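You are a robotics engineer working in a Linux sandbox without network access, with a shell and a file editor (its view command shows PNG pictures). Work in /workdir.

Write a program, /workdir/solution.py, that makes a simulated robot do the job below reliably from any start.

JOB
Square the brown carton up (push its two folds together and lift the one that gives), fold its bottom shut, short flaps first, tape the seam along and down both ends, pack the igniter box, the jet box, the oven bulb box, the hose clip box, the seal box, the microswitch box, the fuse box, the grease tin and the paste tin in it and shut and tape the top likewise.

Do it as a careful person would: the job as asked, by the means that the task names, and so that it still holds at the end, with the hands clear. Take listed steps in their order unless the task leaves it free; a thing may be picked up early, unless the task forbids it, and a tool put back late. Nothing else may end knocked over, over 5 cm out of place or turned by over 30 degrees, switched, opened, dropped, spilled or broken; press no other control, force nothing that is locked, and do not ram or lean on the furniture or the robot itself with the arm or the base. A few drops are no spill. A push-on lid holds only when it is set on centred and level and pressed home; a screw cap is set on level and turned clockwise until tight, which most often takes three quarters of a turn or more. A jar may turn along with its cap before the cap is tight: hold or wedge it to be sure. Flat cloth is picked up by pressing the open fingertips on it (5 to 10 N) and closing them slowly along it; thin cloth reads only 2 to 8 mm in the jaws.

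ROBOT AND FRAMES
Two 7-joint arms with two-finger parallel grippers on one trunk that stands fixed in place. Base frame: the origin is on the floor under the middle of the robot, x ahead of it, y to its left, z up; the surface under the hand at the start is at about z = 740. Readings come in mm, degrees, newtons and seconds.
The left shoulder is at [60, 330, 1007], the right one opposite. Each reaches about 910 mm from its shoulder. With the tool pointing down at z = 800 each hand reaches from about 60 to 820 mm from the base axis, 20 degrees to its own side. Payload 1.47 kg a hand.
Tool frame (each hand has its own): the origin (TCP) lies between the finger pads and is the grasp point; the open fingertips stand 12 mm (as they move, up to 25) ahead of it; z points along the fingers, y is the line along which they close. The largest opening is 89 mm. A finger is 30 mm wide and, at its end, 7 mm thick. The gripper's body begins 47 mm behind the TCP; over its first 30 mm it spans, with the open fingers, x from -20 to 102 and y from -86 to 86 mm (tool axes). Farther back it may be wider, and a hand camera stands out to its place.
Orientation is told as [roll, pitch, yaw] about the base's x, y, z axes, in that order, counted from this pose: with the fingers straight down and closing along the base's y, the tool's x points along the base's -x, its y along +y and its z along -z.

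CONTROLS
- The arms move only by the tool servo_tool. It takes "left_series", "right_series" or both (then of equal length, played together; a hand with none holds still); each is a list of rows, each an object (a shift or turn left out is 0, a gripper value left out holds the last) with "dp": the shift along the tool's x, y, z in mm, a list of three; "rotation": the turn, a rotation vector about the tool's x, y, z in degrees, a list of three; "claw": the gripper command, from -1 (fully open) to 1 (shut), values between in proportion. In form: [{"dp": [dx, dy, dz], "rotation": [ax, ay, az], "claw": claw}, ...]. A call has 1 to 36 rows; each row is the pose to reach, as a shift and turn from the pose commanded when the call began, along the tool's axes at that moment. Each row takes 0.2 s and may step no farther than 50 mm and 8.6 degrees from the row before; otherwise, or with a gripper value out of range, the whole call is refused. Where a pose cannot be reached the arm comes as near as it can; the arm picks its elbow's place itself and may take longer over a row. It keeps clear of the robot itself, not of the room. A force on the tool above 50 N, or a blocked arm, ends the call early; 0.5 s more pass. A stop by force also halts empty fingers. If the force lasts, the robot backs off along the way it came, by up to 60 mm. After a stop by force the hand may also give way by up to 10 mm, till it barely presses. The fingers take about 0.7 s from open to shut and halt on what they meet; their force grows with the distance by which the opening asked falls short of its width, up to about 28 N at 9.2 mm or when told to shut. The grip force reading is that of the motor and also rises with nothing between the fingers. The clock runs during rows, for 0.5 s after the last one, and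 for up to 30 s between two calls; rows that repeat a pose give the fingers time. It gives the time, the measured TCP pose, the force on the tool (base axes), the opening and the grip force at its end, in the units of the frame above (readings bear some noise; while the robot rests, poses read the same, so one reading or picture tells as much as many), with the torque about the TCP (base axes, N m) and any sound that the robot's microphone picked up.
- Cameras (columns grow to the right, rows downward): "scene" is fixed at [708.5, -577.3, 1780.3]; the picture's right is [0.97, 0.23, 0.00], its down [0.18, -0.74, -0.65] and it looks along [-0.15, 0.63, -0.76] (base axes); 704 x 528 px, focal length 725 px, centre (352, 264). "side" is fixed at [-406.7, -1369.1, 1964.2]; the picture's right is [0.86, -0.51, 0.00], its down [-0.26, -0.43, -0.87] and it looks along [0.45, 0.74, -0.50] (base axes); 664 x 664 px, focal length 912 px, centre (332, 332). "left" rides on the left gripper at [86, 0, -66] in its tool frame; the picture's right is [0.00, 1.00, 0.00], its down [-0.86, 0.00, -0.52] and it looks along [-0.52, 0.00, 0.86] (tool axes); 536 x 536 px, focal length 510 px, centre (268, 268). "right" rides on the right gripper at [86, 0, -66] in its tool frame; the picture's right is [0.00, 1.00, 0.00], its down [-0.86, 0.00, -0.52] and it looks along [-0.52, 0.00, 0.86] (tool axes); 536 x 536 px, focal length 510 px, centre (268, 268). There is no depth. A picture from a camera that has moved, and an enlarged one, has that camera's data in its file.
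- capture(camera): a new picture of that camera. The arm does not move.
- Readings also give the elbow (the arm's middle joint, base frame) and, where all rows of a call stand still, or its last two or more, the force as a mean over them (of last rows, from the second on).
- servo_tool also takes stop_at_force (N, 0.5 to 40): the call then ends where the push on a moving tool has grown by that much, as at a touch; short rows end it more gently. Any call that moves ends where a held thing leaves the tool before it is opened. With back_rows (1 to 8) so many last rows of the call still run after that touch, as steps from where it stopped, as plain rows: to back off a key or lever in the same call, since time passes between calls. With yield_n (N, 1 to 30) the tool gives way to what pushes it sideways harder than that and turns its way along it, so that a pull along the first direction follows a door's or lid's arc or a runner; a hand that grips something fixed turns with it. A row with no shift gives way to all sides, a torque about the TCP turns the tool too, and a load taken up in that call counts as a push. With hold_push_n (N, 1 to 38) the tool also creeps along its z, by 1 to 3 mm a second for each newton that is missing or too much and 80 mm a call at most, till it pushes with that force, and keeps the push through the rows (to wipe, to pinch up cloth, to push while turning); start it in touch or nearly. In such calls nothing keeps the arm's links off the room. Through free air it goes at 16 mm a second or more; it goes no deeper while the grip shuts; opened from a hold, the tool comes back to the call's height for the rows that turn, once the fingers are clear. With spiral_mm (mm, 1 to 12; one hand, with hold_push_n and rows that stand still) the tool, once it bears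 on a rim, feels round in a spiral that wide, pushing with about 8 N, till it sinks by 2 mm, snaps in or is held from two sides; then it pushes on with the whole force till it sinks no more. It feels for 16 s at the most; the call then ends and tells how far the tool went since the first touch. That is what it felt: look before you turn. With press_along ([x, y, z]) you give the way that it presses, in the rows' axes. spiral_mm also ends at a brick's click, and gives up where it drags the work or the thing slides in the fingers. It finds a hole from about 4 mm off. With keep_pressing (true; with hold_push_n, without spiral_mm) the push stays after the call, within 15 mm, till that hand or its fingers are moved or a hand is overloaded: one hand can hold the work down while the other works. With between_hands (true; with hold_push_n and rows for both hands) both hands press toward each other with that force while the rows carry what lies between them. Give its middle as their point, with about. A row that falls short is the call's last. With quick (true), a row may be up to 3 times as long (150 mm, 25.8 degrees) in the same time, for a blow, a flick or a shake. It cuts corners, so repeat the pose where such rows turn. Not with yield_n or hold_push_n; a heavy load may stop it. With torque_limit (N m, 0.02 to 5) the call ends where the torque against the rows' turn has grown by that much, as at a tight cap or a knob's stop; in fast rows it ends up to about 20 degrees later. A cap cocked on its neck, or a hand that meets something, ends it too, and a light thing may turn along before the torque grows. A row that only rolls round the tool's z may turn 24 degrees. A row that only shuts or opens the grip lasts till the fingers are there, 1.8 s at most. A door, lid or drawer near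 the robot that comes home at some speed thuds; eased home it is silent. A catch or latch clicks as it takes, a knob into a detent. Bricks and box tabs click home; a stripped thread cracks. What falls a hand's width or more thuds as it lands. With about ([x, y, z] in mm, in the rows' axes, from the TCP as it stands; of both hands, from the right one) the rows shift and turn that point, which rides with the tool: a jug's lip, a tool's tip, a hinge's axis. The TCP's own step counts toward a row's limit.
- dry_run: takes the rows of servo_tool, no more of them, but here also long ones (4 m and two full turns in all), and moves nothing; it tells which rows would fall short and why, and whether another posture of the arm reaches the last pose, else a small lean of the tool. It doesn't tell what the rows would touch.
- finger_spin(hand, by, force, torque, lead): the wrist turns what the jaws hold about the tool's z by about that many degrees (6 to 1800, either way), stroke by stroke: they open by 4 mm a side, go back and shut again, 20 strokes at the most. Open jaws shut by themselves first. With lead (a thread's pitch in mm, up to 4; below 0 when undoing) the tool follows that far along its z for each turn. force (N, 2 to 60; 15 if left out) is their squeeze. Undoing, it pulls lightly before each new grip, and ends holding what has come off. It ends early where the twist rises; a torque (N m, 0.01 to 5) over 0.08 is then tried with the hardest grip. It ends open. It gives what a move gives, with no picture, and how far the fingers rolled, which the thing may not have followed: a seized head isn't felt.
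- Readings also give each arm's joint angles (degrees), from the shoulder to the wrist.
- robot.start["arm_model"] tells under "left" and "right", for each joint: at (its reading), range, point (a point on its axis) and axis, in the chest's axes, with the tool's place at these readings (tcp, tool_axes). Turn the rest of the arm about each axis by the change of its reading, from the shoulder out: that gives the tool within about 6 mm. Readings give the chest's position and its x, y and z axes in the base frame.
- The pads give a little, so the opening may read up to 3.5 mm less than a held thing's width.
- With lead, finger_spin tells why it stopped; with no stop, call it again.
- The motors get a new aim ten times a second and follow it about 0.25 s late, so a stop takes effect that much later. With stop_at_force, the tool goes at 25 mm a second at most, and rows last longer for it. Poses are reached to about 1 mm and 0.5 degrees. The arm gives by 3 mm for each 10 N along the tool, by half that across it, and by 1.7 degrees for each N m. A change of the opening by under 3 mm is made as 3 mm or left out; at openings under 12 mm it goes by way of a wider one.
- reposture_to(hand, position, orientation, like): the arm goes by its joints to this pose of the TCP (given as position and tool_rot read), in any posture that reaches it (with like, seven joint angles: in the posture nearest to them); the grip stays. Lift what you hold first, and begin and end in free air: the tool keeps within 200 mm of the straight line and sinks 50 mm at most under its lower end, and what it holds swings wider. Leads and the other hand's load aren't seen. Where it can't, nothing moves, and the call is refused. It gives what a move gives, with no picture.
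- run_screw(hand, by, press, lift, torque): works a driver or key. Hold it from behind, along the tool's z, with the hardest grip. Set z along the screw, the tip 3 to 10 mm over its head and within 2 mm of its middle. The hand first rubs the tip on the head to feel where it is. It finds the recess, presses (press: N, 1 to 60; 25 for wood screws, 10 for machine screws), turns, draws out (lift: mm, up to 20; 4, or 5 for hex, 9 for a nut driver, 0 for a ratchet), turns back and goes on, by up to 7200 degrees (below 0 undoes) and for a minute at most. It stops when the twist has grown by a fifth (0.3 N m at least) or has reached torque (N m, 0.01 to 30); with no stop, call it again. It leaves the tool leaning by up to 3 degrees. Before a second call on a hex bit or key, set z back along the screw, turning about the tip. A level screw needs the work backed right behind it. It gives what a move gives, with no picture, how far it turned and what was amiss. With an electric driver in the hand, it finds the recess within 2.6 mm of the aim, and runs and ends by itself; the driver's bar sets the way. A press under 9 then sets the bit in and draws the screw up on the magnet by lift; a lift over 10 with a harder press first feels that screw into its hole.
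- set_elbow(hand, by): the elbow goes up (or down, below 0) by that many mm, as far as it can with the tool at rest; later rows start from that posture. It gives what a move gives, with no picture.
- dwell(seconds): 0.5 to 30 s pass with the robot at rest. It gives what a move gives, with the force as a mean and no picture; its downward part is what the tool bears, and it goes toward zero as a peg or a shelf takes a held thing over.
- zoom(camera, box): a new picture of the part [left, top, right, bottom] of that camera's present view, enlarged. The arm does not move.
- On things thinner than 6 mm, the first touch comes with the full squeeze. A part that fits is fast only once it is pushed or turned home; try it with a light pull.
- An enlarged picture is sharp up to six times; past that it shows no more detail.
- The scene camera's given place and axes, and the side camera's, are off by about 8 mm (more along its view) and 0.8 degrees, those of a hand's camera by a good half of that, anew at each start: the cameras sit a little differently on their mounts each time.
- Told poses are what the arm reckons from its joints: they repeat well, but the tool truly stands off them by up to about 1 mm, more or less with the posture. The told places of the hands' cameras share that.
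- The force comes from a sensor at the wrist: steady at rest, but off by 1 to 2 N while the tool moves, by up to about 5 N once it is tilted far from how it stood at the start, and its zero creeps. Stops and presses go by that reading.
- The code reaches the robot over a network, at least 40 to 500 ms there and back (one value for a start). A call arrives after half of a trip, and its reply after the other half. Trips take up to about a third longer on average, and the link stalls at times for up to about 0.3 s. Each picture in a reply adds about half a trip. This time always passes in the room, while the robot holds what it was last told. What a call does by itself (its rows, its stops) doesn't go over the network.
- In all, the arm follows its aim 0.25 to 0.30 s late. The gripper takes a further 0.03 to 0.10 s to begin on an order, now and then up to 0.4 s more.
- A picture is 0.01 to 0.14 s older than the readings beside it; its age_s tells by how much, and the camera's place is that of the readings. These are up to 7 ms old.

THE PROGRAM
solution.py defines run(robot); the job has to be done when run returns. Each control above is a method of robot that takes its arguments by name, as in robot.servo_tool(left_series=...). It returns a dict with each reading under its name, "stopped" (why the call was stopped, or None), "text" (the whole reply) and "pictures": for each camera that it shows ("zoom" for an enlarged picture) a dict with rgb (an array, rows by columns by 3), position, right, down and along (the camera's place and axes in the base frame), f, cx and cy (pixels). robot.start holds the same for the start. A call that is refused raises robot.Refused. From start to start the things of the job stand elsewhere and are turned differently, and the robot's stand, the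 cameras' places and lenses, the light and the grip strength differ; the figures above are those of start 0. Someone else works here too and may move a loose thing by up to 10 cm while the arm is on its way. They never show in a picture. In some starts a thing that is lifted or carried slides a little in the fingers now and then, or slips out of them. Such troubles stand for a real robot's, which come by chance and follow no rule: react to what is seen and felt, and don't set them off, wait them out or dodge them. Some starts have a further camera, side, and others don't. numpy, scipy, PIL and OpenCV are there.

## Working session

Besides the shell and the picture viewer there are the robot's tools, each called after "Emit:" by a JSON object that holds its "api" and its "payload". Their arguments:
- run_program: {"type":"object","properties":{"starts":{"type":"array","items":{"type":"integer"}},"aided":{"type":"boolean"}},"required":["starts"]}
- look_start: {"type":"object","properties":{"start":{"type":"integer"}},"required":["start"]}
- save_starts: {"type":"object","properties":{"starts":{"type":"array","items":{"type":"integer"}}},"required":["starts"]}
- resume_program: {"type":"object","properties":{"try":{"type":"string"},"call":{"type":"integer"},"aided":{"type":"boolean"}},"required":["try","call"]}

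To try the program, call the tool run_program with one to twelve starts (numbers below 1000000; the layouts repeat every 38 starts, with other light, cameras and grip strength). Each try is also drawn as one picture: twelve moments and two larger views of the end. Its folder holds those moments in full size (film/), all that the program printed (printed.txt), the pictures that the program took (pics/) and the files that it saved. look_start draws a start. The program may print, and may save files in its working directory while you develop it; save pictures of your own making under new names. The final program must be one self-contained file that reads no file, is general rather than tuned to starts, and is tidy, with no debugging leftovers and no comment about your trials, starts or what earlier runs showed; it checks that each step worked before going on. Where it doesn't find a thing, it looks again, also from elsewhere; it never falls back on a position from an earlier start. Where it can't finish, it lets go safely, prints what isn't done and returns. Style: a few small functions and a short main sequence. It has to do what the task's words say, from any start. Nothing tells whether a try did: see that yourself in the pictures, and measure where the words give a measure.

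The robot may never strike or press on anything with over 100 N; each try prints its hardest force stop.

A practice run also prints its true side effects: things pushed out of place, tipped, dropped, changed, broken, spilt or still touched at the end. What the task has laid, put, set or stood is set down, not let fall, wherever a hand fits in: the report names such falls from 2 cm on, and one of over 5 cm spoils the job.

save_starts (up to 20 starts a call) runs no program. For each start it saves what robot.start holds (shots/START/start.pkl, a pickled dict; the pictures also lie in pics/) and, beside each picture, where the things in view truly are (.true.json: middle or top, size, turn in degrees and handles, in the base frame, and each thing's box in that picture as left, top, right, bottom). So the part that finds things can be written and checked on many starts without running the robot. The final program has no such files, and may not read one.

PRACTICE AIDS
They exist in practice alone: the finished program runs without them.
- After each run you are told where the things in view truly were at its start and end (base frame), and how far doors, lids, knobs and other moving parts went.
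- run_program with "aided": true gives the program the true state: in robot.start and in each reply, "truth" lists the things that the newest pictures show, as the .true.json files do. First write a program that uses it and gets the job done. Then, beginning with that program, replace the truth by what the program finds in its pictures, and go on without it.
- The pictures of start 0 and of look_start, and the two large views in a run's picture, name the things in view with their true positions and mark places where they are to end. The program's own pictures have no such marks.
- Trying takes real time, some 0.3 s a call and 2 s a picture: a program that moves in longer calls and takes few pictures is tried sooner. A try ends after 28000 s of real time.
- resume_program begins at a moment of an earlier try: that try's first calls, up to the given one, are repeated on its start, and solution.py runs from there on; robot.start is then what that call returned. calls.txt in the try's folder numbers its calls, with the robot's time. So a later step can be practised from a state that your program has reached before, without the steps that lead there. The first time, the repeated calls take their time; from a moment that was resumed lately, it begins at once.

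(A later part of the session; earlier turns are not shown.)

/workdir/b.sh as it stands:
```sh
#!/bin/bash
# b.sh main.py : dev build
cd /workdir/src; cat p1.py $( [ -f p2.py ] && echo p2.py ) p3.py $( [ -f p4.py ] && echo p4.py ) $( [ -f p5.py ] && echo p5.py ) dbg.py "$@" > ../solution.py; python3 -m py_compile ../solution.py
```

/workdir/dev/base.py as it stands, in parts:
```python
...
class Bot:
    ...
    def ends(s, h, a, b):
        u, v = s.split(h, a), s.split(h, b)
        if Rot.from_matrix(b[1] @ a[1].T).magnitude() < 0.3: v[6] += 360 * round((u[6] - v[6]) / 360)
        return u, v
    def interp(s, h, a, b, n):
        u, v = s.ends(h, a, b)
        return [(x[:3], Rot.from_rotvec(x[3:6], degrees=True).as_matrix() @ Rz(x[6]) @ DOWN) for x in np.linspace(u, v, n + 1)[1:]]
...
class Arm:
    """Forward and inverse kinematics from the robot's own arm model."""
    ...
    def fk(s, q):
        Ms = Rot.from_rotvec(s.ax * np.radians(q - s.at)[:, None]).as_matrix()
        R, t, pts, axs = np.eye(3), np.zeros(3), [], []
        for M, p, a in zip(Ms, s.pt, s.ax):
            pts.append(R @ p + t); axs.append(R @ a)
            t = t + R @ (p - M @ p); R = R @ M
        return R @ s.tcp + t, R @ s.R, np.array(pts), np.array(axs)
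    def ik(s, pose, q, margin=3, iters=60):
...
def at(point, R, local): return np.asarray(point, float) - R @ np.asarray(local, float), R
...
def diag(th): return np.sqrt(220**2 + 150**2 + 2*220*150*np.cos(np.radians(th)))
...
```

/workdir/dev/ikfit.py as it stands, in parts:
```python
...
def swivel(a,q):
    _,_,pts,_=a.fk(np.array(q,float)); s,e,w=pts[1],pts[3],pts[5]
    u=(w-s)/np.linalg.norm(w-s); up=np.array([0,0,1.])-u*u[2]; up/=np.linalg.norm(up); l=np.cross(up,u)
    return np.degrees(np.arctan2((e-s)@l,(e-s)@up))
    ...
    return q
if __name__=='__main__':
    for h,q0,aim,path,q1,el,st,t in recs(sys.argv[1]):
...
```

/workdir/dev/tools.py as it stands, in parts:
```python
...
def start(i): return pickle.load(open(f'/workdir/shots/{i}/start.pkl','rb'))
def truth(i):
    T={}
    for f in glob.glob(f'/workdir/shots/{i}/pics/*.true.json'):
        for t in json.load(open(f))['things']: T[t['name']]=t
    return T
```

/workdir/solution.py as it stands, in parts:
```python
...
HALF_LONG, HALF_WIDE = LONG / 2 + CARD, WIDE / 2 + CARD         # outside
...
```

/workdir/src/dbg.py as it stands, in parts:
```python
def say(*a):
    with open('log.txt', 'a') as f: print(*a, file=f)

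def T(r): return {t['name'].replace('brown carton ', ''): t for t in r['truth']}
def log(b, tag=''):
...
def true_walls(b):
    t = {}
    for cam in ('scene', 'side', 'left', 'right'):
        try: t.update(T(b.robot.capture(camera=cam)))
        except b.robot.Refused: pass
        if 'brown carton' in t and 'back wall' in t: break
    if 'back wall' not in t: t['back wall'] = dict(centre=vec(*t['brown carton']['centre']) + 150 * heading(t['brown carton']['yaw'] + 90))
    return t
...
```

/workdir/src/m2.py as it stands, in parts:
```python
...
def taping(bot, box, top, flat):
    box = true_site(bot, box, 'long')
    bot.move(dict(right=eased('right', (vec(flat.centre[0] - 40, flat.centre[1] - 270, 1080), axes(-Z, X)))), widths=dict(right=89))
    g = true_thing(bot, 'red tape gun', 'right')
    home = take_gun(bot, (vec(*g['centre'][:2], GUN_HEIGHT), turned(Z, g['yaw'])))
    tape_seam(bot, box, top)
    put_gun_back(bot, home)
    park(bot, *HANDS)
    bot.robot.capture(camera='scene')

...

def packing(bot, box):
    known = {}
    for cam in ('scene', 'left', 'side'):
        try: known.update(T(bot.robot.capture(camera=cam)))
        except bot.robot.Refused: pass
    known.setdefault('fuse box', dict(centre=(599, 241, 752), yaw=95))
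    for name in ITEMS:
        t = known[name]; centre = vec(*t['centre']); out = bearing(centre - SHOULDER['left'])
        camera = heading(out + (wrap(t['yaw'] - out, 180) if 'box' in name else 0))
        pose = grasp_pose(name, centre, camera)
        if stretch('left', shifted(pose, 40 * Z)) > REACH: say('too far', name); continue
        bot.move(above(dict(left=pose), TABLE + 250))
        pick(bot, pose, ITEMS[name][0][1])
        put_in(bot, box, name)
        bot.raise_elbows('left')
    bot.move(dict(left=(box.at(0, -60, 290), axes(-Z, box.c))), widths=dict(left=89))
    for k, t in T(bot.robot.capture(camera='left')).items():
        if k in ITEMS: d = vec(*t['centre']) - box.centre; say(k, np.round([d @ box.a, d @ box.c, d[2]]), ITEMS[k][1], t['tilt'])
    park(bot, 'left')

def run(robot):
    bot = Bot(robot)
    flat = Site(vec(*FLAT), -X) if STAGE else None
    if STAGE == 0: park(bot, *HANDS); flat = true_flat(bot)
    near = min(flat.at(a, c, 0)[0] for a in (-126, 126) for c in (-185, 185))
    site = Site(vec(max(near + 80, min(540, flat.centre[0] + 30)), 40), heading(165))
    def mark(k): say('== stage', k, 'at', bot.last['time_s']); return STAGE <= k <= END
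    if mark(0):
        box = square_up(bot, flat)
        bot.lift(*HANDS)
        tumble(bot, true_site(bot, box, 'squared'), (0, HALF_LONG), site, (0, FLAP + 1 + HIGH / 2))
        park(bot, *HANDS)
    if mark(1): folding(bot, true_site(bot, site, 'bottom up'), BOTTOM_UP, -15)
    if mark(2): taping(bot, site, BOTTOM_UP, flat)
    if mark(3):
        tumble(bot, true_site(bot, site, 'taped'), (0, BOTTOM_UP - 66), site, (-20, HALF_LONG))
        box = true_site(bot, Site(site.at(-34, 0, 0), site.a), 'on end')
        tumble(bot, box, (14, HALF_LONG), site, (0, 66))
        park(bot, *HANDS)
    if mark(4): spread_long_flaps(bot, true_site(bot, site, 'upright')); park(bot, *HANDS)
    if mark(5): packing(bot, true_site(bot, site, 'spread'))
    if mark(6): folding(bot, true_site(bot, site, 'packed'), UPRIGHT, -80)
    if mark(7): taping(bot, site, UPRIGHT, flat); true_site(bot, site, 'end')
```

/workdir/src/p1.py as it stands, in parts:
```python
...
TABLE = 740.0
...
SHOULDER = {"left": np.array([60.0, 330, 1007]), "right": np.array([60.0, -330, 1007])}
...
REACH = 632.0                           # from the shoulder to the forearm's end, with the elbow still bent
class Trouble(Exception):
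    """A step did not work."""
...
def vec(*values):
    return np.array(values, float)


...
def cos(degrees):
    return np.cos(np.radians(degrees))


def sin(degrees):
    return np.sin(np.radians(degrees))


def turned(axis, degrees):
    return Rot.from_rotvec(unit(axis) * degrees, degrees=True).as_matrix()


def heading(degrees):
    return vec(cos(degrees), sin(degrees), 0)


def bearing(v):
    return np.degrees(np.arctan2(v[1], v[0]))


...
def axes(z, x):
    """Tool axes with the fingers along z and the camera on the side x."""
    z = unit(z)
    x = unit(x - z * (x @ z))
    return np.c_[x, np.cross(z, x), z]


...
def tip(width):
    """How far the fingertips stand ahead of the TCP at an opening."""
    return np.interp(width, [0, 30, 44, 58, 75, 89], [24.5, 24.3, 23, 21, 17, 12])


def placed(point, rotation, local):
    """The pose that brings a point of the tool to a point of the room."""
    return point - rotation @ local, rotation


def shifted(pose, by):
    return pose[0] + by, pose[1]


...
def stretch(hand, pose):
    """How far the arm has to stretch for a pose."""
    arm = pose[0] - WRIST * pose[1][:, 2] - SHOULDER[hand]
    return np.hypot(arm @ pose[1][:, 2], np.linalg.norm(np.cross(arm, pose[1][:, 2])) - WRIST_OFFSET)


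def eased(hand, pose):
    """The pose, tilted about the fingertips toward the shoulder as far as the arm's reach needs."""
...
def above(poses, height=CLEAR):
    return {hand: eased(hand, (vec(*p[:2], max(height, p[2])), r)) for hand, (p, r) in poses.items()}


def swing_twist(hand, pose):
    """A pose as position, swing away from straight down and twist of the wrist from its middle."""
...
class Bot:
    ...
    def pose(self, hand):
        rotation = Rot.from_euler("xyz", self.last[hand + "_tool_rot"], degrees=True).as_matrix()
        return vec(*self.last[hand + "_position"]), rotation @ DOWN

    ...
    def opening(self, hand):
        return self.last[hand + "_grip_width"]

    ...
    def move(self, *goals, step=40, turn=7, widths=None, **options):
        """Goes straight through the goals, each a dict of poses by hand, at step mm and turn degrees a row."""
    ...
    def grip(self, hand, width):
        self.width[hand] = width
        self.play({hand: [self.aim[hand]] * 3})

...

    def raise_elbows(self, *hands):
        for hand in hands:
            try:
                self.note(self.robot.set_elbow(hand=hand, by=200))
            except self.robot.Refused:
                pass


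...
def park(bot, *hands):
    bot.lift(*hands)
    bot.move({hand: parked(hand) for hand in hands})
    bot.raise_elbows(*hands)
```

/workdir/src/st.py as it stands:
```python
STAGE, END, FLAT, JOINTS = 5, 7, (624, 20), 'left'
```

View /workdir/v/a.png

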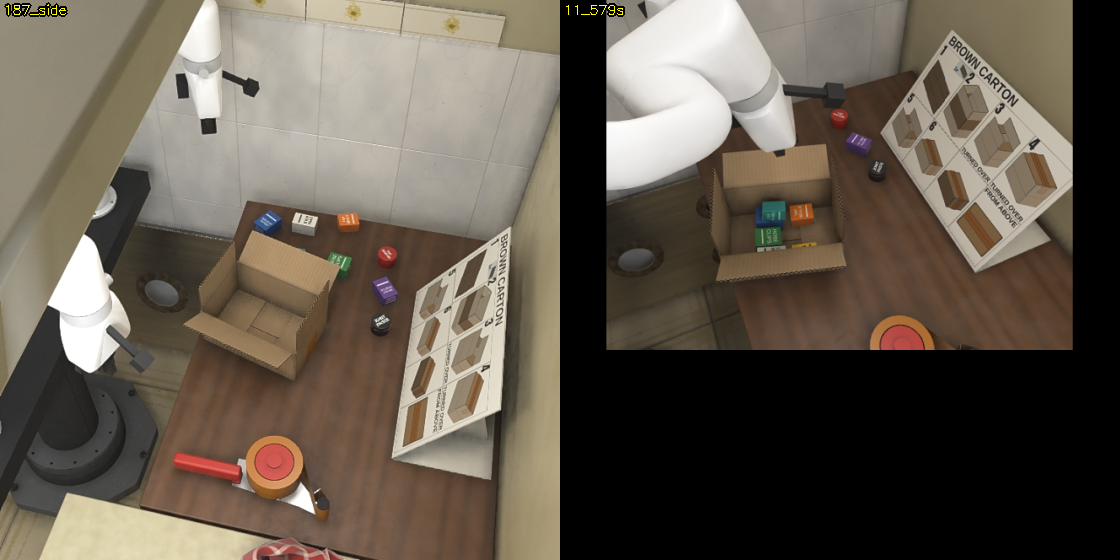

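```bash
cd /workdir
cat dev/fake.py; cat dev/tools.py; python3 -c "
import cv2; print(cv2.__version__, hasattr(cv2,'SIFT_create'))"; nproc
```

```text
"""Kinematic dry run of solution.py on all layouts: reports the worst stretch / twist per step."""
import sys, inspect, collections; sys.path.insert(0,'/workdir/dev')
from tools import *
S={}; exec(open('/workdir/solution.py').read(),S)
class Fake:
    class Refused(Exception): pass
    def __init__(s,i):
        s.i=i; s.start=dict(start(i)); s.state=dict(s.start); s.state.pop('pictures'); s.state['truth']=[]; s.worst={}
        s.pose={h:(np.array(s.state[h+'_position']),Rot.from_euler('xyz',s.state[h+'_tool_rot'],degrees=True).as_matrix()@S['DOWN']) for h in ('left','right')}
    def dwell(s,**k): return dict(s.state)
    set_elbow=dwell
    def reposture_to(s,**k): raise s.Refused()
    def servo_tool(s,**k):
        who=[f.function for f in inspect.stack(0)[1:7] if f.function not in ('play','move','grip','lift','press','<module>')][0]
        for h in ('left','right'):
            rows=k.get(h+'_series')
            if not rows: continue
            p0,R0=pp,pR=s.pose[h]
            for r in rows:
                p,R=p0+R0@r['dp'],R0@Rot.from_rotvec(r['rotation'],degrees=True).as_matrix()
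                assert np.linalg.norm(p-pp)<=50 and np.degrees(Rot.from_matrix(R@pR.T).magnitude())<=8.6,(who,s.i)
                pp,pR=p,R; v,o=S['swing_twist'](h,(p,R)); w=p-247*R[:,2]
                x=s.worst.setdefault((who,h),[0,0,1e9,-1e9]); x[0]=max(x[0],S['stretch'](h,(p,R))); x[1]=max(x[1],abs(v[6]-o)); x[2]=min(x[2],np.linalg.norm((w-S['SHOULDER'][h])[:2])); x[3]=max(x[3],w[1])
            s.pose[h]=p,R; s.state[h+'_position']=p; s.state[h+'_tool_rot']=Rot.from_matrix(R@S['DOWN']).as_euler('xyz',degrees=True)
            s.state[h+'_joint angles']=[0]*6+[(v[6]-o)*(1 if h=='left' else -1)]
        return dict(s.state)
    def capture(s,**k): return dict(truth=[])
S['log']=S['say']=lambda *a:None; S['Bot'].press=lambda *a:0.0; S['true_site']=lambda b,like,tag='':like
W=collections.defaultdict(list)
for i in range(38):
    t=truth(i); c=t.get('brown carton')
    if not c: continue
    e=S['heading'](c['yaw']); flat=S['Site'](np.array(c['centre'])+75*e,np.cross(e,[0,0,1]))
    t.setdefault('red tape gun',dict(centre=flat.centre+[10,-270,0],yaw=5))
    S['true_flat']=lambda b:flat; S['true_thing']=lambda b,n,c:t[n]
    f=Fake(i); S['run'](f)
    for k,x in f.worst.items(): W[k].append((i,x))
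for k,l in W.items():
    g=lambda j,f:(lambda m:f'{m[1][j]:.0f}@{m[0]}')(f(l,key=lambda m:m[1][j]))
    print(k[0],k[1][0],'stretch',g(0,max),'twist',g(1,max),'near',g(2,min),'y',g(3,max))
import sys, json, pickle, glob, numpy as np, cv2
sys.path.insert(0,'/workdir/dev')
from scipy.spatial.transform import Rotation as Rot
def load(png):
    c=json.load(open(png[:-4]+'.json'))
    for k in ('position','right','down','along'): c[k]=np.array(c[k],float)
    c['rgb']=cv2.imread(png)[:,:,::-1].copy()
    return c
def proj(c,P):
    d=np.asarray(P,float)-c['position']; z=d@c['along']
    return np.stack([c['cx']+c['f']*(d@c['right'])/z, c['cy']+c['f']*(d@c['down'])/z],-1)
def ray(c,u,v): return c['along']+c['right']*(u-c['cx'])/c['f']+c['down']*(v-c['cy'])/c['f']
def onz(c,u,v,z):
    d=ray(c,u,v); return c['position']+d*(z-c['position'][2])/d[2]
def rect(c,O,ax,ay,xr,yr,s=4,grid=10):
    """picture resampled on plane O+x*ax+y*ay ; x right, y up"""
    xs=np.arange(xr[0],xr[1],1/s); ys=np.arange(yr[1],yr[0],-1/s)
    X,Y=np.meshgrid(xs,ys); P=np.asarray(O,float)+X[...,None]*np.asarray(ax,float)+Y[...,None]*np.asarray(ay,float)
    uv=(proj(c,P)-0.5).astype(np.float32)
    im=cv2.remap(c['rgb'][:,:,::-1].copy(),uv[...,0],uv[...,1],cv2.INTER_CUBIC)
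    if grid:
        ov=im.copy()
        for x in range(int(np.ceil(xr[0]/grid))*grid,int(xr[1]),grid):
            u=int(round((x-xr[0])*s)); cv2.line(ov,(u,0),(u,im.shape[0]),(0,255,0) if x%(5*grid)==0 else (255,255,0),1)
        for y in range(int(np.ceil(yr[0]/grid))*grid,int(yr[1]),grid):
            v=int(round((yr[1]-y)*s)); cv2.line(ov,(0,v),(im.shape[1],v),(0,255,0) if y%(5*grid)==0 else (255,255,0),1)
        im=cv2.addWeighted(im,0.75,ov,0.25,0)
        for x in range(int(np.ceil(xr[0]/grid/2))*grid*2,int(xr[1]),grid*2): cv2.putText(im,str(x),(int((x-xr[0])*s)+1,10),0,0.35,(0,255,255),1)
        for y in range(int(np.ceil(yr[0]/grid/2))*grid*2,int(yr[1]),grid*2): cv2.putText(im,str(y),(1,int((yr[1]-y)*s)-1),0,0.35,(0,255,255),1)
    return im
def start(i): return pickle.load(open(f'/workdir/shots/{i}/start.pkl','rb'))
def truth(i):
    T={}
    for f in glob.glob(f'/workdir/shots/{i}/pics/*.true.json'):
        for t in json.load(open(f))['things']: T[t['name']]=t
    return T
4.12.0 True
2
```

```bash
cd /workdir && cat > src/p5.py <<'E'

# ---------------------------------------------------------------- packing

GRIP_DEPTH, TRANSIT = 14.0, TABLE + 250


def block(xs, ys, zs, spacing):
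    spans = [np.linspace(*span, int(np.ptp(span) / spacing) + 2) for span in (xs, ys, zs)]
    return np.stack(np.meshgrid(*spans), -1).reshape(-1, 3)


@functools.lru_cache
def hand_points(width):
    """Points all through a hand that is opened to width, in its tool frame."""
    half, end, knuckle = width / 2, tip(width), np.interp(width, [0, 44, 58, 89], [51, 71, 76, 86])
    finger = np.r_[block((-15, 15), (half, half + 7), (end - 9, end), 8),
                   block((-15, 15), (half, half + 13), (end - 40, end - 9), 8),
                   block((-15, 15), (half, knuckle), (-75, -45), 40)]
    return np.r_[finger, finger * (1, -1, 1), block((-38, 38), (-51, 51), (-330, -85), 40),
                 block((-58, 0), (-25, 25), (-125, -85), 60), block((0, 110), (-20, 20), (-103, -68), 40)]


def solid(name, place):
    """An item as an obstacle: x, y, yaw, half sides, height and the radius by which it is rounded."""
    width, length, height = ITEMS[name].size
    return (*place, 0, 0, height, width / 2) if "tin" in name else (*place, width / 2, length / 2, height, 0)


def gaps(points, obstacles):
    """How far each point stays from the nearest obstacle."""
    x, y, yaw, half_x, half_y, height, radius = np.array(obstacles).T[..., None]
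    dx, dy = points[:, 0] - x, points[:, 1] - y
    u, v = abs(dx * cos(yaw) + dy * sin(yaw)) - half_x, abs(dy * cos(yaw) - dx * sin(yaw)) - half_y
    aside = np.hypot(u.clip(0), v.clip(0)) + np.maximum(u, v).clip(None, 0) - radius
    return np.maximum(aside, points[:, 2] - TABLE - height).min(0)


class Grasp:
    """The left hand round an item, with its camera turned by side from the item's width, and leaning toward it."""

    def __init__(self, name, place, side, lean=0, play=13):
        width, length, height = ITEMS[name].size
        self.side, self.lean, self.play = side, lean, play
        self.size = width if side % 180 else length
        self.direct = lean == 0 and self.size == length
        camera = heading(place[2] + side)
        self.pose = placed(vec(*place[:2], TABLE + height - GRIP_DEPTH + abs(lean) / 8),
                           axes(camera * sin(lean) - Z * cos(lean), camera), tip(self.size) * Z)

    def room(self, obstacles):
        """How far the hand stays from all obstacles, up to 10 mm; far below 0 where the arm cannot take the pose."""
        twisted, outward = swing_twist("left", self.pose)
        distance = np.linalg.norm((self.pose[0] - SHOULDER["left"])[:2])
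        straight_wrist = self.pose[1][:, 2] @ heading(outward) > sin(distance / 9 - 35)
        if stretch("left", shifted(self.pose, 40 * Z)) > REACH or abs(twisted[6] - outward) > 140 or straight_wrist:
            return -1000
        return min(10, gaps(self.pose[0] + hand_points(self.size + self.play) @ self.pose[1].T, obstacles).min())


def best_grasp(name, place, obstacles):
    """The roomiest grasp, by preference one that is upright and on the item's length, as the carton needs it."""
    grasps = [Grasp(name, place, side, lean, play) for side in range(0, 360, 30 if "tin" in name else 90)
              for lean in range(-24, 45, 4) for play in (13, 8)]
    return max(grasps, key=lambda g: min(g.room(obstacles), 6) + 3 * g.direct + g.play / 2.5 - abs(g.lean) / 20)


def free_place(name, grasp, obstacles, ground):
    """Where an item held in an awkward grasp can be set down and taken anew; ground outlines safe table."""
    spots = block((300, 800), (-100, 600), (TABLE, TABLE), 20)[::2]
    spots = spots[[cv2.pointPolygonTest(ground, spot[:2], True) > 12 for spot in spots]]
    best = -np.inf, None
    for spot in spots[np.argsort(-gaps(spots, obstacles))][gaps(spots, obstacles).clip(0, 40).argsort()[::-1] >= 0]:
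        for yaw in range(0, 360, 30):
            place = vec(*spot[:2], yaw)
            room = min(Grasp(name, place, grasp.side, grasp.lean, grasp.play).room(obstacles),
                       max(Grasp(name, place, side).room(obstacles) for side in (0, 180)),
                       gaps(spot[None], obstacles)[0] - 36)
            if room >= 10:
                return place
            best = max(best, (room, tuple(place)))
    say("poor free place", best)  #D
    return vec(*best[1])


def take(bot, grasp):
    """Closes the hand on an item and lifts it; tells whether it holds the item."""
    bot.move(dict(left=shifted(grasp.pose, 32 * Z)), step=20, widths=dict(left=grasp.size + grasp.play))
    bot.move(dict(left=grasp.pose), step=5, stop_at_force=6)
    if not bot.last["stopped"]:
        bot.grip("left", grasp.size - 4)
    log(bot, f"picked {bot.opening('left')} {bot.last['left_grasp_force']}")  #D
    held = abs(bot.opening("left") - grasp.size) < 2.5
    bot.move(dict(left=shifted(grasp.pose, 40 * Z)), step=12, widths={} if held else dict(left=grasp.size + grasp.play))
    return held


def set_down(bot, pose, opening):
    """Carries the item to the pose, lowers it till it stands and lets go."""
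    bot.move(above(dict(left=bot.aim["left"]), TRANSIT), above(dict(left=pose), TRANSIT), step=25)
    bot.move(dict(left=shifted(pose, 40 * Z)), step=15)
    bot.move(dict(left=shifted(pose, -3 * Z)), step=5, stop_at_force=3)
    log(bot, f"  down {bot.pose('left')[0][2] - pose[0][2]:.0f}")  #D
    bot.grip("left", opening)
    bot.move(dict(left=shifted(pose, 40 * Z)), above(dict(left=pose), TRANSIT), step=20)


def slot_pose(box, name):
    """The left hand's pose that stands an item in its slot, tilted so that the hand clears the carton's rim."""
    (_, length, height), (a, c, floor) = ITEMS[name].size, ITEMS[name].slot
    camera = -box.c if c > 20 else box.c
    roll, pitch = 0.28 * a, 9 * (abs(c) < 20 and floor < 20)
    rotation = turned(box.c, -roll) @ axes(camera * sin(pitch) - Z * cos(pitch), camera)
    bottom = vec(0, 0, tip(length) + height - GRIP_DEPTH)
    return placed(box.at(a, c, floor + length / 2 * sin(abs(roll)) + pitch / 3), rotation, bottom)


def pack(bot, box, flat, places):
    """Packs all items. One that cannot be taken upright by its length is first moved to a free place."""
    corners = [flat.at(a, c, 0)[:2] for a in (-126, 126) for c in (-185, 0)]
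    ground = cv2.convexHull(np.float32(corners + [place[:2] for place in places.values()]))
    fixed = [(*box.centre[:2], bearing(box.a), HALF_LONG + 5, HALF_WIDE + 5, 182, 0),       # the carton
             (*box.centre[:2], bearing(box.a), HALF_LONG + 5, 150, 150, 0),                 # its spread flaps
             (500, max(465, ground[..., 1].max() + 72) + 500, 0, 900, 500, 900, 0),         # what may stand on the left
             (flat.centre[0] + 810, 0, 0, 500, 900, 900, 0)]                                # and behind
    for name in ITEMS:
        for _ in range(6):
            obstacles = fixed + [solid(other, place) for other, place in places.items() if other != name]
            grasp = best_grasp(name, places[name], obstacles)
            say(name, "side", grasp.side, "lean", grasp.lean, "play", grasp.play, "room %.0f" % grasp.room(obstacles))  #D
            bot.move(above(dict(left=grasp.pose), TRANSIT), above(dict(left=grasp.pose), TABLE + 150),
                     widths=dict(left=grasp.size + grasp.play))
            if not take(bot, grasp):
                continue
            if grasp.direct:
                set_down(bot, slot_pose(box, name), grasp.size + 5)
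                del places[name]
                break
            places[name] = free_place(name, grasp, obstacles, ground)
            set_down(bot, Grasp(name, places[name], grasp.side, grasp.lean).pose, grasp.size + grasp.play)
        else:
            raise Trouble(f"the {name} could not be packed")
E
sed -i 's/\[gaps(spots, obstacles).clip(0, 40).argsort()\[::-1\] >= 0\]:/[:120]:/' src/p5.py
cat > src/p2.py <<'E'

# ---------------------------------------------------------------- the things of the job

# Width, length and height; the slot in the carton as a, c and the height on which the item stands.
# The carton's ends stay low, as the short flaps swing deep into it when they are folded.
Item = collections.namedtuple("Item", "size slot")
ITEMS = {
    "igniter box": Item((40, 55, 36), (22, -46, 6)),
    "jet box": Item((36, 50, 28), (-39, 48, 7)),
    "oven bulb box": Item((34, 56, 34), (26, 48, 6)),
    "hose clip box": Item((42, 52, 32), (31, 2, 7)),
    "seal box": Item((38, 48, 26), (-43, -46, 7)),
    "microswitch box": Item((36, 54, 30), (-34, 2, 7)),
    "fuse box": Item((36, 46, 24), (12, -47, 43)),
    "grease tin": Item((44, 44, 32), (0, -1, 39)),
    "paste tin": Item((44, 44, 32), (13, 47, 41)),
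}
E
sed -i 's/^import cv2$/import collections\nimport functools\n\nimport cv2/' src/p1.py
python3 - <<'E'
s=open('src/m2.py').read()
s=s[:s.index("def packing(")]+'''def packing(bot, box, flat):
    known = {}
    bot.move(dict(left=(vec(520, 300, 1080), axes(-Z, -Y))), widths=dict(left=89))
    for cam in ('left', 'scene', 'side'):
        try: known.update(T(bot.robot.capture(camera=cam)))
        except bot.robot.Refused: pass
    for p in ((660, 250), (620, 420), (450, 330)):
        if all(n in known for n in ITEMS): break
        bot.move(dict(left=eased('left', (vec(*p, 1050), axes(-Z, -Y))))); known.update(T(bot.robot.capture(camera='left')))
    pack(bot, box, flat, {n: vec(*known[n]['centre'][:2], known[n]['yaw']) for n in ITEMS})
    bot.move(dict(left=(box.at(0, -60, 290), axes(-Z, box.c))), widths=dict(left=89))
    for k, t in T(bot.robot.capture(camera='left')).items():
        if k in ITEMS: d = vec(*t['centre']) - box.centre; say(k, np.round([d @ box.a, d @ box.c, d[2]]), ITEMS[k].slot, t.get('tilt'))
    park(bot, 'left')

'''+s[s.index("def run("):]
s=s.replace("'spread'))","'spread'), flat)").replace("min(540, flat.centre[0] + 30)), 40)","min(540, flat.centre[0] + 30)), flat.centre[1] - SHIFT)")
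s+="SHIFT = 45\n"
open('src/m2.py','w').write(s)
s=open('src/dbg.py').read()
s=s.replace("t['back wall'] = dict(centre=vec(*t['brown carton']['centre']) + 150 * heading(t['brown carton']['yaw'] + 90))","d = 154 * heading(t['brown carton']['yaw'] + 90); t['back wall'] = dict(centre=vec(*t['brown carton']['centre']) - d * np.sign(d[1]))")
open('src/dbg.py','w').write(s)
E
cat > dev/fake.py <<'E'
"""Kinematic dry run of solution.py on all layouts, with the arm's least-norm IK."""
import sys, collections; sys.path.insert(0,'/workdir/dev')
from tools import *
from base import Arm
S={}; exec(open('/workdir/solution.py').read(),S)
SKIP=('play','move','grip','lift','press','<module>','unwind','park','servo_tool','track','reposture_to','raise_elbows')
def step(a,q,p,R):
    for it in range(12):
        pp,RR,pts,axs=a.fk(q); e=np.r_[(p-pp)/300,Rot.from_matrix(R@RR.T).as_rotvec()]
        if np.linalg.norm(e)<2e-3: break
        J=np.vstack([np.cross(axs,pp-pts).T/300,axs.T]); w=np.ones(7)
        for _ in range(3):
            Jw=J*w; dq=np.degrees(w*(Jw.T@np.linalg.solve(Jw@Jw.T+3e-4*np.eye(6),e)))
            stuck=((q+dq<a.lim[:,0])|(q+dq>a.lim[:,1]))&(w==1)
            if not stuck.any(): break
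            w[stuck]=0
        q=np.clip(q+dq*min(1,15/np.abs(dq).max()),a.lim[:,0],a.lim[:,1])
    return q,pts,np.linalg.norm(e)*300
class Fake:
    class Refused(Exception): pass
    def __init__(s,i,t):
        s.i=i; s.t=t; s.start=dict(start(i)); s.state=dict(s.start); s.state.pop('pictures'); s.state['truth']=[]; s.worst={}
        s.arm={h:Arm(s.start,h) for h in ('left','right')}; s.q={h:np.array(s.start[h+'_joint angles'],float) for h in s.arm}; s.w={h:89 for h in s.arm}
        s.pose={h:(np.array(s.state[h+'_position']),Rot.from_euler('xyz',s.state[h+'_tool_rot'],degrees=True).as_matrix()@S['DOWN']) for h in s.arm}
        s.items=[S['solid'](n,(*t[n]['centre'][:2],t[n]['yaw'])) for n in S['ITEMS']]
        g=t['red tape gun']; G=S['turned']([0,0,1],g['yaw']); P=lambda x,y:(np.array(g['centre'])+G@[x,y,0])[:2]
        s.gun=[(*P(34.5,9.5),0,0,0,56,54.5),(*P(-94,-18.5),g['yaw'],60,11,45,0),(*P(115,-35),g['yaw'],40,28,58,0)]
        s.wall=max(465,max(x[1] for x in s.items)+72); s.count=collections.Counter(); s.prev=None
    def dwell(s,**k): return dict(s.state)
    def set_elbow(s,hand,by):
        a=s.arm[hand]; q=s.q[hand]
        for _ in range(60):
            pp,RR,pts,axs=a.fk(q); n=np.linalg.svd(np.vstack([np.cross(axs,pp-pts).T/300,axs.T]))[2][-1]
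            z=[a.fk(q+k*3*n)[2][3][2] for k in (-1,1)]; q2=q+3*n*(1 if z[1]>z[0] else -1)
            if max(z)<pts[3][2]+0.15 or (q2<a.lim[:,0]).any() or (q2>a.lim[:,1]).any(): break
            q=step(a,q2,*s.pose[hand])[0]
        s.q[hand]=q; s.report(hand); return dict(s.state)
    def reposture_to(s,hand,position,orientation,like):
        p,R=np.array(position),Rot.from_euler('xyz',orientation,degrees=True).as_matrix()@S['DOWN']
        q,ok=s.arm[hand].ik((p,R),like)
        if not ok or NOREP: raise s.Refused()
        s.q[hand]=q; s.pose[hand]=p,R; s.report(hand); return dict(s.state)
    def report(s,h):
        p,R=s.pose[h]; s.state[h+'_position']=p; s.state[h+'_tool_rot']=Rot.from_matrix(R@S['DOWN']).as_euler('xyz',degrees=True)
        s.state[h+'_joint angles']=list(s.q[h]); s.state[h+'_elbow']=list(s.arm[h].fk(s.q[h])[2][3]); s.state[h+'_grip_width']=s.w[h]+3
    def servo_tool(s,**k):
        f=sys._getframe(); names=[]
        while f: names.append(f.f_code.co_name); f=f.f_back
        who=[n for n in names if n not in SKIP][0]; who+='/park' if 'park' in names else ''
        busy=any(n in names for n in ('pack','take_gun','put_gun_back','tape_seam','square_up'))
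        for h in ('left','right'):
            rows=k.get(h+'_series')
            if not rows: continue
            p0,R0=pp,pR=s.pose[h]; x=s.worst.setdefault((who,h),collections.defaultdict(lambda:-1e9))
            for r in rows:
                p,R=p0+R0@r['dp'],R0@Rot.from_rotvec(r['rotation'],degrees=True).as_matrix()
                assert np.linalg.norm(p-pp)<=50 and np.degrees(Rot.from_matrix(R@pR.T).magnitude())<=8.6,(who,s.i)
                if 'claw' in r: s.w[h]=round((1-r['claw'])*44.5)
                pp,pR=p,R; q0=s.q[h]; q,pts,err=step(s.arm[h],q0,p,R); s.q[h]=q
                m=dict(err=err,jump=np.abs(q-q0).max(),lim=-np.minimum(q-s.arm[h].lim[:,0],s.arm[h].lim[:,1]-q).min(),
                       wall=pts[3][1]+110-s.wall if h=='left' else -500-pts[3][1],low=1150-pts[3][2])
                if not busy and p[2]<900: m['hit']=-S['gaps'](p+S['hand_points'](s.w[h])@R.T,s.items+s.gun).min()
                for a,v in m.items(): x[a]=max(x[a],v)
            s.pose[h]=p,R; s.report(h)
        return dict(s.state)
    def capture(s,**k): return dict(truth=[dict(v,name=n) for n,v in s.t.items() if n in S['ITEMS'] or 'gun' in n])
NOREP='norep' in sys.argv
SAID=[]
S['log']=S['record']=S['snap']=lambda *a:None; S['say']=lambda *a:SAID.append(' '.join(map(str,a))); S['Bot'].press=lambda *a:0.0; S['true_site']=lambda b,like,tag='':like
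def layout(i):
    t={}
    for j in (i,i+38,i+76): t={**truth(j),**t}
    return t
def one(i):
    t=layout(i); c=t.get('brown carton'); SAID.clear()
    if not c or any(n not in t for n in S['ITEMS']): return i,None,[]
    e=S['heading'](c['yaw']); flat=S['Site'](np.array(c['centre'])+75*e,np.cross(e,[0,0,1]))
    t.setdefault('red tape gun',dict(centre=flat.centre+[10,-270,0],yaw=5))
    S['true_flat']=lambda b:flat
    f=Fake(i,t)
    try: S['run'](f)
    except S['Trouble'] as e: SAID.append('TROUBLE '+str(e))
    return i,{k:dict(v) for k,v in f.worst.items()},list(SAID)
if __name__=='__main__':
    import multiprocessing
    W=collections.defaultdict(list); out=open('/workdir/v/fake.txt','w')
    for i,w,said in multiprocessing.Pool(2).imap(one,[int(a) for a in sys.argv[1:] if a.isdigit()] or range(38)):
        if w is None: print('skip',i,end=' '); continue
        for l in said: print(i,l,file=out)
        for k,x in w.items(): W[k].append((i,x))
    print(); LIM=dict(err=3,jump=25,lim=-4,wall=0,hit=-8,low=100)
    for k,l in W.items():
        s=''
        for a,lim in LIM.items():
            bad=sorted([(x[a],i) for i,x in l if x.get(a,-1e9)>lim],reverse=True)
            if bad: s+=f' {a}[{len(bad)}] '+','.join(f'{v:.0f}@{i}' for v,i in bad[:3])
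        if s: print(k[0],k[1][0],s)
E
echo "STAGE, END, FLAT, JOINTS = 0, 9, (624, 20), None" > src/st.py; ./b.sh m2.py st.py; export OMP_NUM_THREADS=1; time python3 dev/fake.py; grep -c side v/fake.txt; grep "TROUBLE\|poor" v/fake.txt
```

```text
skip 2 skip 4 skip 28 skip 34 
run/park l  err[1] 136@10 lim[4] -0@10,-2@13,-2@29 wall[22] 212@29,211@19,210@13
run/park r  err[9] 317@20,317@31,280@8 jump[3] 105@20,105@31,80@8 lim[24] -0@8,-0@0,-0@10 wall[15] 75@6,74@24,74@30
tumble l  err[1] 138@10 jump[9] 83@12,82@13,58@29 lim[11] -0@37,-0@10,-0@24 wall[17] 148@12,144@29,136@13
tumble r  err[18] 317@20,317@31,285@8 jump[32] 117@1,100@29,92@20 lim[24] -0@8,-0@36,-0@14 wall[11] 54@33,51@30,49@24 hit[27] 20@27,20@11,14@32 low[12] 164@35,162@36,160@14
fold_short_flaps l  err[1] 404@10 lim[10] -0@10,-0@0,-0@37 wall[12] 14@29,11@6,9@11
fold_short_flaps r  err[9] 147@7,127@27,122@31 jump[8] 44@27,43@0,42@10 lim[25] -0@3,-0@35,-0@27
folding/park l  err[1] 411@10 jump[1] 57@10 lim[8] -0@10,-0@24,-1@12 wall[12] 21@29,17@6,17@8
folding/park r  err[9] 270@14,114@27,110@8 jump[6] 45@14,32@31,32@20 lim[25] -0@10,-0@0,-0@7
fold_long_flaps l  err[1] 27@10 lim[8] -0@13,-0@29,-0@12
fold_long_flaps r  err[2] 14@10,4@14 lim[25] -0@7,-0@0,-0@27
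taping r  err[8] 252@14,49@8,39@31 jump[6] 39@14,30@8,30@7 lim[25] -0@0,-0@20,-0@14
take_gun r  err[8] 81@20,28@18,27@8 jump[29] 120@31,93@18,84@26 lim[26] -0@21,-0@23,-0@20
tape_seam l  err[2] 66@10,63@24 jump[2] 30@24,25@10 lim[8] -0@37,-0@10,-0@0 wall[2] 13@29,7@13
hold_shut l  err[2] 64@10,62@24 lim[8] -0@0,-0@10,-0@24
tape_seam r  jump[4] 37@8,37@10,29@14 lim[13] -0@14,-0@27,-0@23 wall[14] 68@19,62@33,57@13
let_go_of_flaps l  err[2] 66@10,65@24 lim[8] -0@37,-0@10,-0@24 wall[2] 36@24,7@29
tape_seam/park l  err[1] 80@10 lim[1] -0@10 wall[5] 220@24,58@29,51@13
put_gun_back r  jump[4] 36@32,29@18,29@11 lim[1] -0@11
taping/park l  lim[7] -0@10,-0@12,-0@13
spread_long_flaps l  err[1] 12@10 lim[5] -0@37,-0@29,-0@12
spread_long_flaps r  lim[22] -0@17,-0@14,-0@27
packing l  err[3] 216@10,53@31,37@1 lim[9] -0@31,-0@10,-0@37 wall[4] 33@32,21@11,15@5
pack l  err[1] 368@10 jump[1] 25@10 lim[5] -0@10,-0@29,-0@11 wall[23] 226@37,207@32,189@5
take l  err[1] 396@10 lim[5] -0@29,-0@10,-0@13 wall[20] 234@37,216@32,197@5 low[6] 139@37,134@10,124@31
set_down l  err[3] 376@10,88@31,43@1 jump[1] 70@10 lim[9] -0@10,-0@29,-0@32 wall[24] 231@37,212@32,192@5 low[4] 174@37,139@17,133@10
packing/park l  err[1] 221@10 lim[2] -1@10,-4@29 wall[18] 212@1,204@31,202@11
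402/workdir/dev/fake.py:17: RuntimeWarning: divide by zero encountered in scalar divide
  q=np.clip(q+dq*min(1,15/np.abs(dq).max()),a.lim[:,0],a.lim[:,1])
/workdir/dev/fake.py:17: RuntimeWarning: divide by zero encountered in scalar divide
  q=np.clip(q+dq*min(1,15/np.abs(dq).max()),a.lim[:,0],a.lim[:,1])

real	0m48.432s
user	1m33.730s
sys	0m0.381s
```

```bash
cd /workdir && python3 - <<'E'
s=open('dev/fake.py').read()
s=s.replace("                for a,v in m.items(): x[a]=max(x[a],v)\n","                for a,v in m.items(): x[a]=max(x[a],v)\n")
s=s.replace("            s.pose[h]=p,R; s.report(h)\n","            s.pose[h]=p,R; s.report(h)\n            if TRACE and (who,h)!=s.prev and h[0] in TRACE: SAID.append(f'J {who} {h[0]} {np.round(q).astype(int).tolist()} e{np.round(pts[3]).astype(int).tolist()} p{np.round(p).astype(int).tolist()} err {x[\"err\"]:.0f}')\n")
s=s.replace("NOREP=","TRACE=''.join(a for a in sys.argv[1:] if a in ('l','r'))\nNOREP=").replace("15/np.abs(dq).max()","15/max(1e-9,np.abs(dq).max())")
open('dev/fake.py','w').write(s)
E
export OMP_NUM_THREADS=1; python3 dev/fake.py 20 r >/dev/null; grep "^20 J" v/fake.txt | cut -c6- | head -48; python3 - <<'E'
import sys; sys.path.insert(0,'dev')
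from tools import *
print([[round(x) for x in start(i)[h+'_joint angles']] for i in (20,8,29) for h in ('left','right')])
E
```

```text
run/park r [31, -5, 0, 109, 0, 75, -149] e[85, -315, 1303] p[452, -98, 1045] err 0
run/park r [-2, -27, 6, 123, 3, 84, 22] e[-24, -322, 1292] p[400, -300, 1085] err 0
square_up r [6, 33, 13, 97, -9, 52, 113] e[258, -297, 1227] p[624, -155, 828] err 0
square_up r [4, 35, 12, 100, -10, 45, 111] e[271, -306, 1216] p[624, -186, 782] err 0
square_up r [4, 37, 12, 101, -10, 43, 111] e[277, -305, 1209] p[624, -186, 766] err 0
square_up r [6, 30, 14, 94, -8, 57, 113] e[248, -297, 1236] p[624, -147, 866] err 0
square_up r [-4, 35, 30, 96, 17, 43, 99] e[266, -318, 1221] p[624, -30, 874] err 0
square_up r [-12, 40, 31, 102, 20, 37, 86] e[283, -348, 1203] p[624, -91, 801] err 0
square_up r [-17, 38, 31, 104, 21, 39, 82] e[275, -368, 1209] p[624, -141, 801] err 0
run r [-20, 21, 34, 88, 21, 69, 95] e[206, -352, 1266] p[624, -141, 1045] err 0
tumble r [-20, 1, 44, 121, 142, 14, -44] e[113, -311, 1299] p[617, -96, 1045] err 0
tumble r [-15, 26, 34, 126, 163, 36, -83] e[228, -344, 1252] p[617, -96, 857] err 0
tumble r [-10, 28, 34, 123, 170, 35, -88] e[239, -331, 1245] p[617, -55, 857] err 0
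tumble r [-12, 65, 50, 53, 174, -75, -51] e[342, -347, 1100] p[556, -117, 888] err 0
tumble r [-12, 66, 50, 54, 173, -74, -52] e[344, -349, 1095] p[556, -117, 873] err 0
tumble r [-19, 63, 51, 62, 174, -72, -55] e[333, -384, 1112] p[546, -157, 873] err 0
tumble r [-12, 56, 56, 41, 174, -92, -44] e[322, -343, 1147] p[546, -157, 1045] err 8
run/park r [-12, 56, 56, 41, 174, -92, -44] e[322, -343, 1147] p[546, -157, 1045] err 8
run/park r [-67, 19, 91, 95, 161, -86, -134] e[146, -396, 1284] p[400, -300, 1085] err 8
fold_short_flaps r [6, 66, 92, 30, 96, -87, -130] e[319, -249, 1129] p[710, -64, 1043] err 103
fold_short_flaps r [6, 71, 92, 30, 95, -87, -130] e[328, -248, 1106] p[711, -63, 987] err 103
fold_short_flaps r [15, 68, 55, 30, 129, -87, -130] e[323, -217, 1087] p[649, -44, 895] err 111
fold_short_flaps r [12, 63, 67, 30, 122, -87, -130] e[314, -228, 1123] p[645, -43, 1039] err 122
folding/park r [12, 63, 69, 30, 120, -87, -130] e[313, -227, 1125] p[644, -44, 1045] err 109
folding/park r [-56, 7, 68, 94, 173, -83, -148] e[131, -349, 1295] p[400, -300, 1085] err 109
fold_long_flaps r [-20, 37, 53, 68, 175, -69, -52] e[262, -361, 1223] p[548, -138, 1044] err 1
fold_long_flaps r [-24, 38, 53, 79, 175, -58, -55] e[263, -375, 1220] p[548, -138, 978] err 1
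fold_long_flaps r [-16, 41, 51, 73, 172, -59, -50] e[279, -351, 1208] p[558, -101, 975] err 1
fold_long_flaps r [-12, 44, 49, 73, 170, -55, -49] e[292, -338, 1193] p[564, -76, 940] err 1
fold_long_flaps r [-5, 44, 49, 53, 169, -72, -45] e[290, -310, 1195] p[564, -76, 1045] err 1
folding/park r [-5, 44, 49, 53, 169, -72, -45] e[290, -310, 1195] p[564, -76, 1045] err 109
folding/park r [-64, 11, 80, 94, 169, -84, -143] e[135, -366, 1293] p[400, -300, 1085] err 109
taping r [-3, 43, 33, 42, 157, -95, -161] e[294, -312, 1191] p[584, -250, 1080] err 38
take_gun r [29, 7, -21, 124, 172, -3, -168] e[145, -305, 1291] p[580, -273, 902] err 6
take_gun r [27, 19, -19, 128, 173, 11, -166] e[193, -281, 1268] p[580, -273, 807] err 6
take_gun r [27, 24, -19, 128, 173, 17, -165] e[214, -271, 1254] p[580, -273, 772] err 6
take_gun r [27, 24, -19, 128, 173, 17, -165] e[214, -271, 1254] p[580, -273, 772] err 6
take_gun r [28, 15, -20, 127, 172, 8, -166] e[179, -287, 1276] p[580, -273, 832] err 6
take_gun r [25, 1, -17, 115, 173, -18, -171] e[115, -321, 1299] p[580, -273, 992] err 6
tape_seam r [10, 38, -1, 60, 44, 67, 102] e[280, -290, 1204] p[744, -73, 1061] err 1
tape_seam r [11, 34, -1, 68, 45, 64, 101] e[262, -290, 1222] p[726, -68, 1061] err 1
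tape_seam r [11, 34, -1, 60, 43, 70, 106] e[265, -291, 1219] p[726, -68, 1108] err 1
tape_seam r [15, 21, -1, 77, 42, 61, 102] e[211, -292, 1261] p[684, -57, 1127] err 1
tape_seam r [16, 17, -1, 84, 42, 58, 102] e[189, -294, 1273] p[661, -50, 1127] err 1
tape_seam r [28, -21, 16, 141, 42, 4, 95] e[4, -343, 1299] p[460, 3, 1098] err 1
tape_seam r [27, -22, 19, 143, 42, 1, 96] e[-4, -344, 1297] p[449, 6, 1096] err 1
tape_seam r [18, -33, 45, 155, 43, -10, 107] e[-74, -334, 1272] p[359, 31, 1073] err 1
tape_seam r [15, -41, 54, 157, 46, -7, 112] e[-115, -332, 1247] p[323, 40, 1069] err 1
[[-58, -32, 51, 127, 25, 76, 162], [30, -4, 0, 114, 0, 70, -149], [-53, -27, 28, 121, 13, 84, 151], [4, 30, 35, 81, -17, 75, -140], [-52, -37, 32, 128, 19, 85, 153], [26, 8, 14, 95, -2, 78, -140]]
```

```bash
cd /workdir && cat > v/t.py <<'E'
import sys; sys.path.insert(0,'dev')
from ikfit import *
from scipy.optimize import least_squares
a=A['left']
for P,sw in (((480,230,1085),-15),((480,230,1085),-25),((460,250,1085),-20)):
    def f(q):
        p,R,_,_=a.fk(q); return np.r_[p-P,100*Rot.from_matrix(R@np.diag([1,-1,-1]).T).as_rotvec(),swivel(a,q)-sw]
    q=least_squares(f,[10,-10,0,110,0,80,0]).x; print(np.round(q),np.round(a.fk(q)[2][3]),np.round(A['right'].fk(q)[0]),np.round(A['right'].fk(q)[1][:,0],2))
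print({k:(v if k in('at',) else np.round(v,2).tolist()) for k,v in S['arm_model']['left'].items() if k!='range'})
E
python3 v/t.py
```

```text
[-43. -15.  49. 107.  11.  83.   4.] [  57.  273. 1299.] [ 480. -230. 1085.] [ 1.  0. -0.]
[-58. -21.  59. 107.  18.  85.  -2.] [  56.  237. 1290.] [ 480. -230. 1085.] [ 1.  0. -0.]
[-43. -21.  44. 111.  14.  84.  -2.] [  35.  257. 1294.] [ 460. -250. 1085.] [ 1.  0. -0.]Traceback (most recent call last):
  File "/workdir/v/t.py", line 9, in <module>
    print({k:(v if k in('at',) else np.round(v,2).tolist()) for k,v in S['arm_model']['left'].items() if k!='range'})
                                    ~~~~~~~~^^^^^
    return _wrapfunc(a, 'round', decimals=decimals, out=out)
    return _wrapit(obj, method, *args, **kwds)
    result = getattr(arr, method)(*args, **kwds)
numpy._core._exceptions._UFuncOutputCastingError: Cannot cast ufunc 'multiply' output from dtype('float64') to dtype('bool') with casting rule 'same_kind'
```

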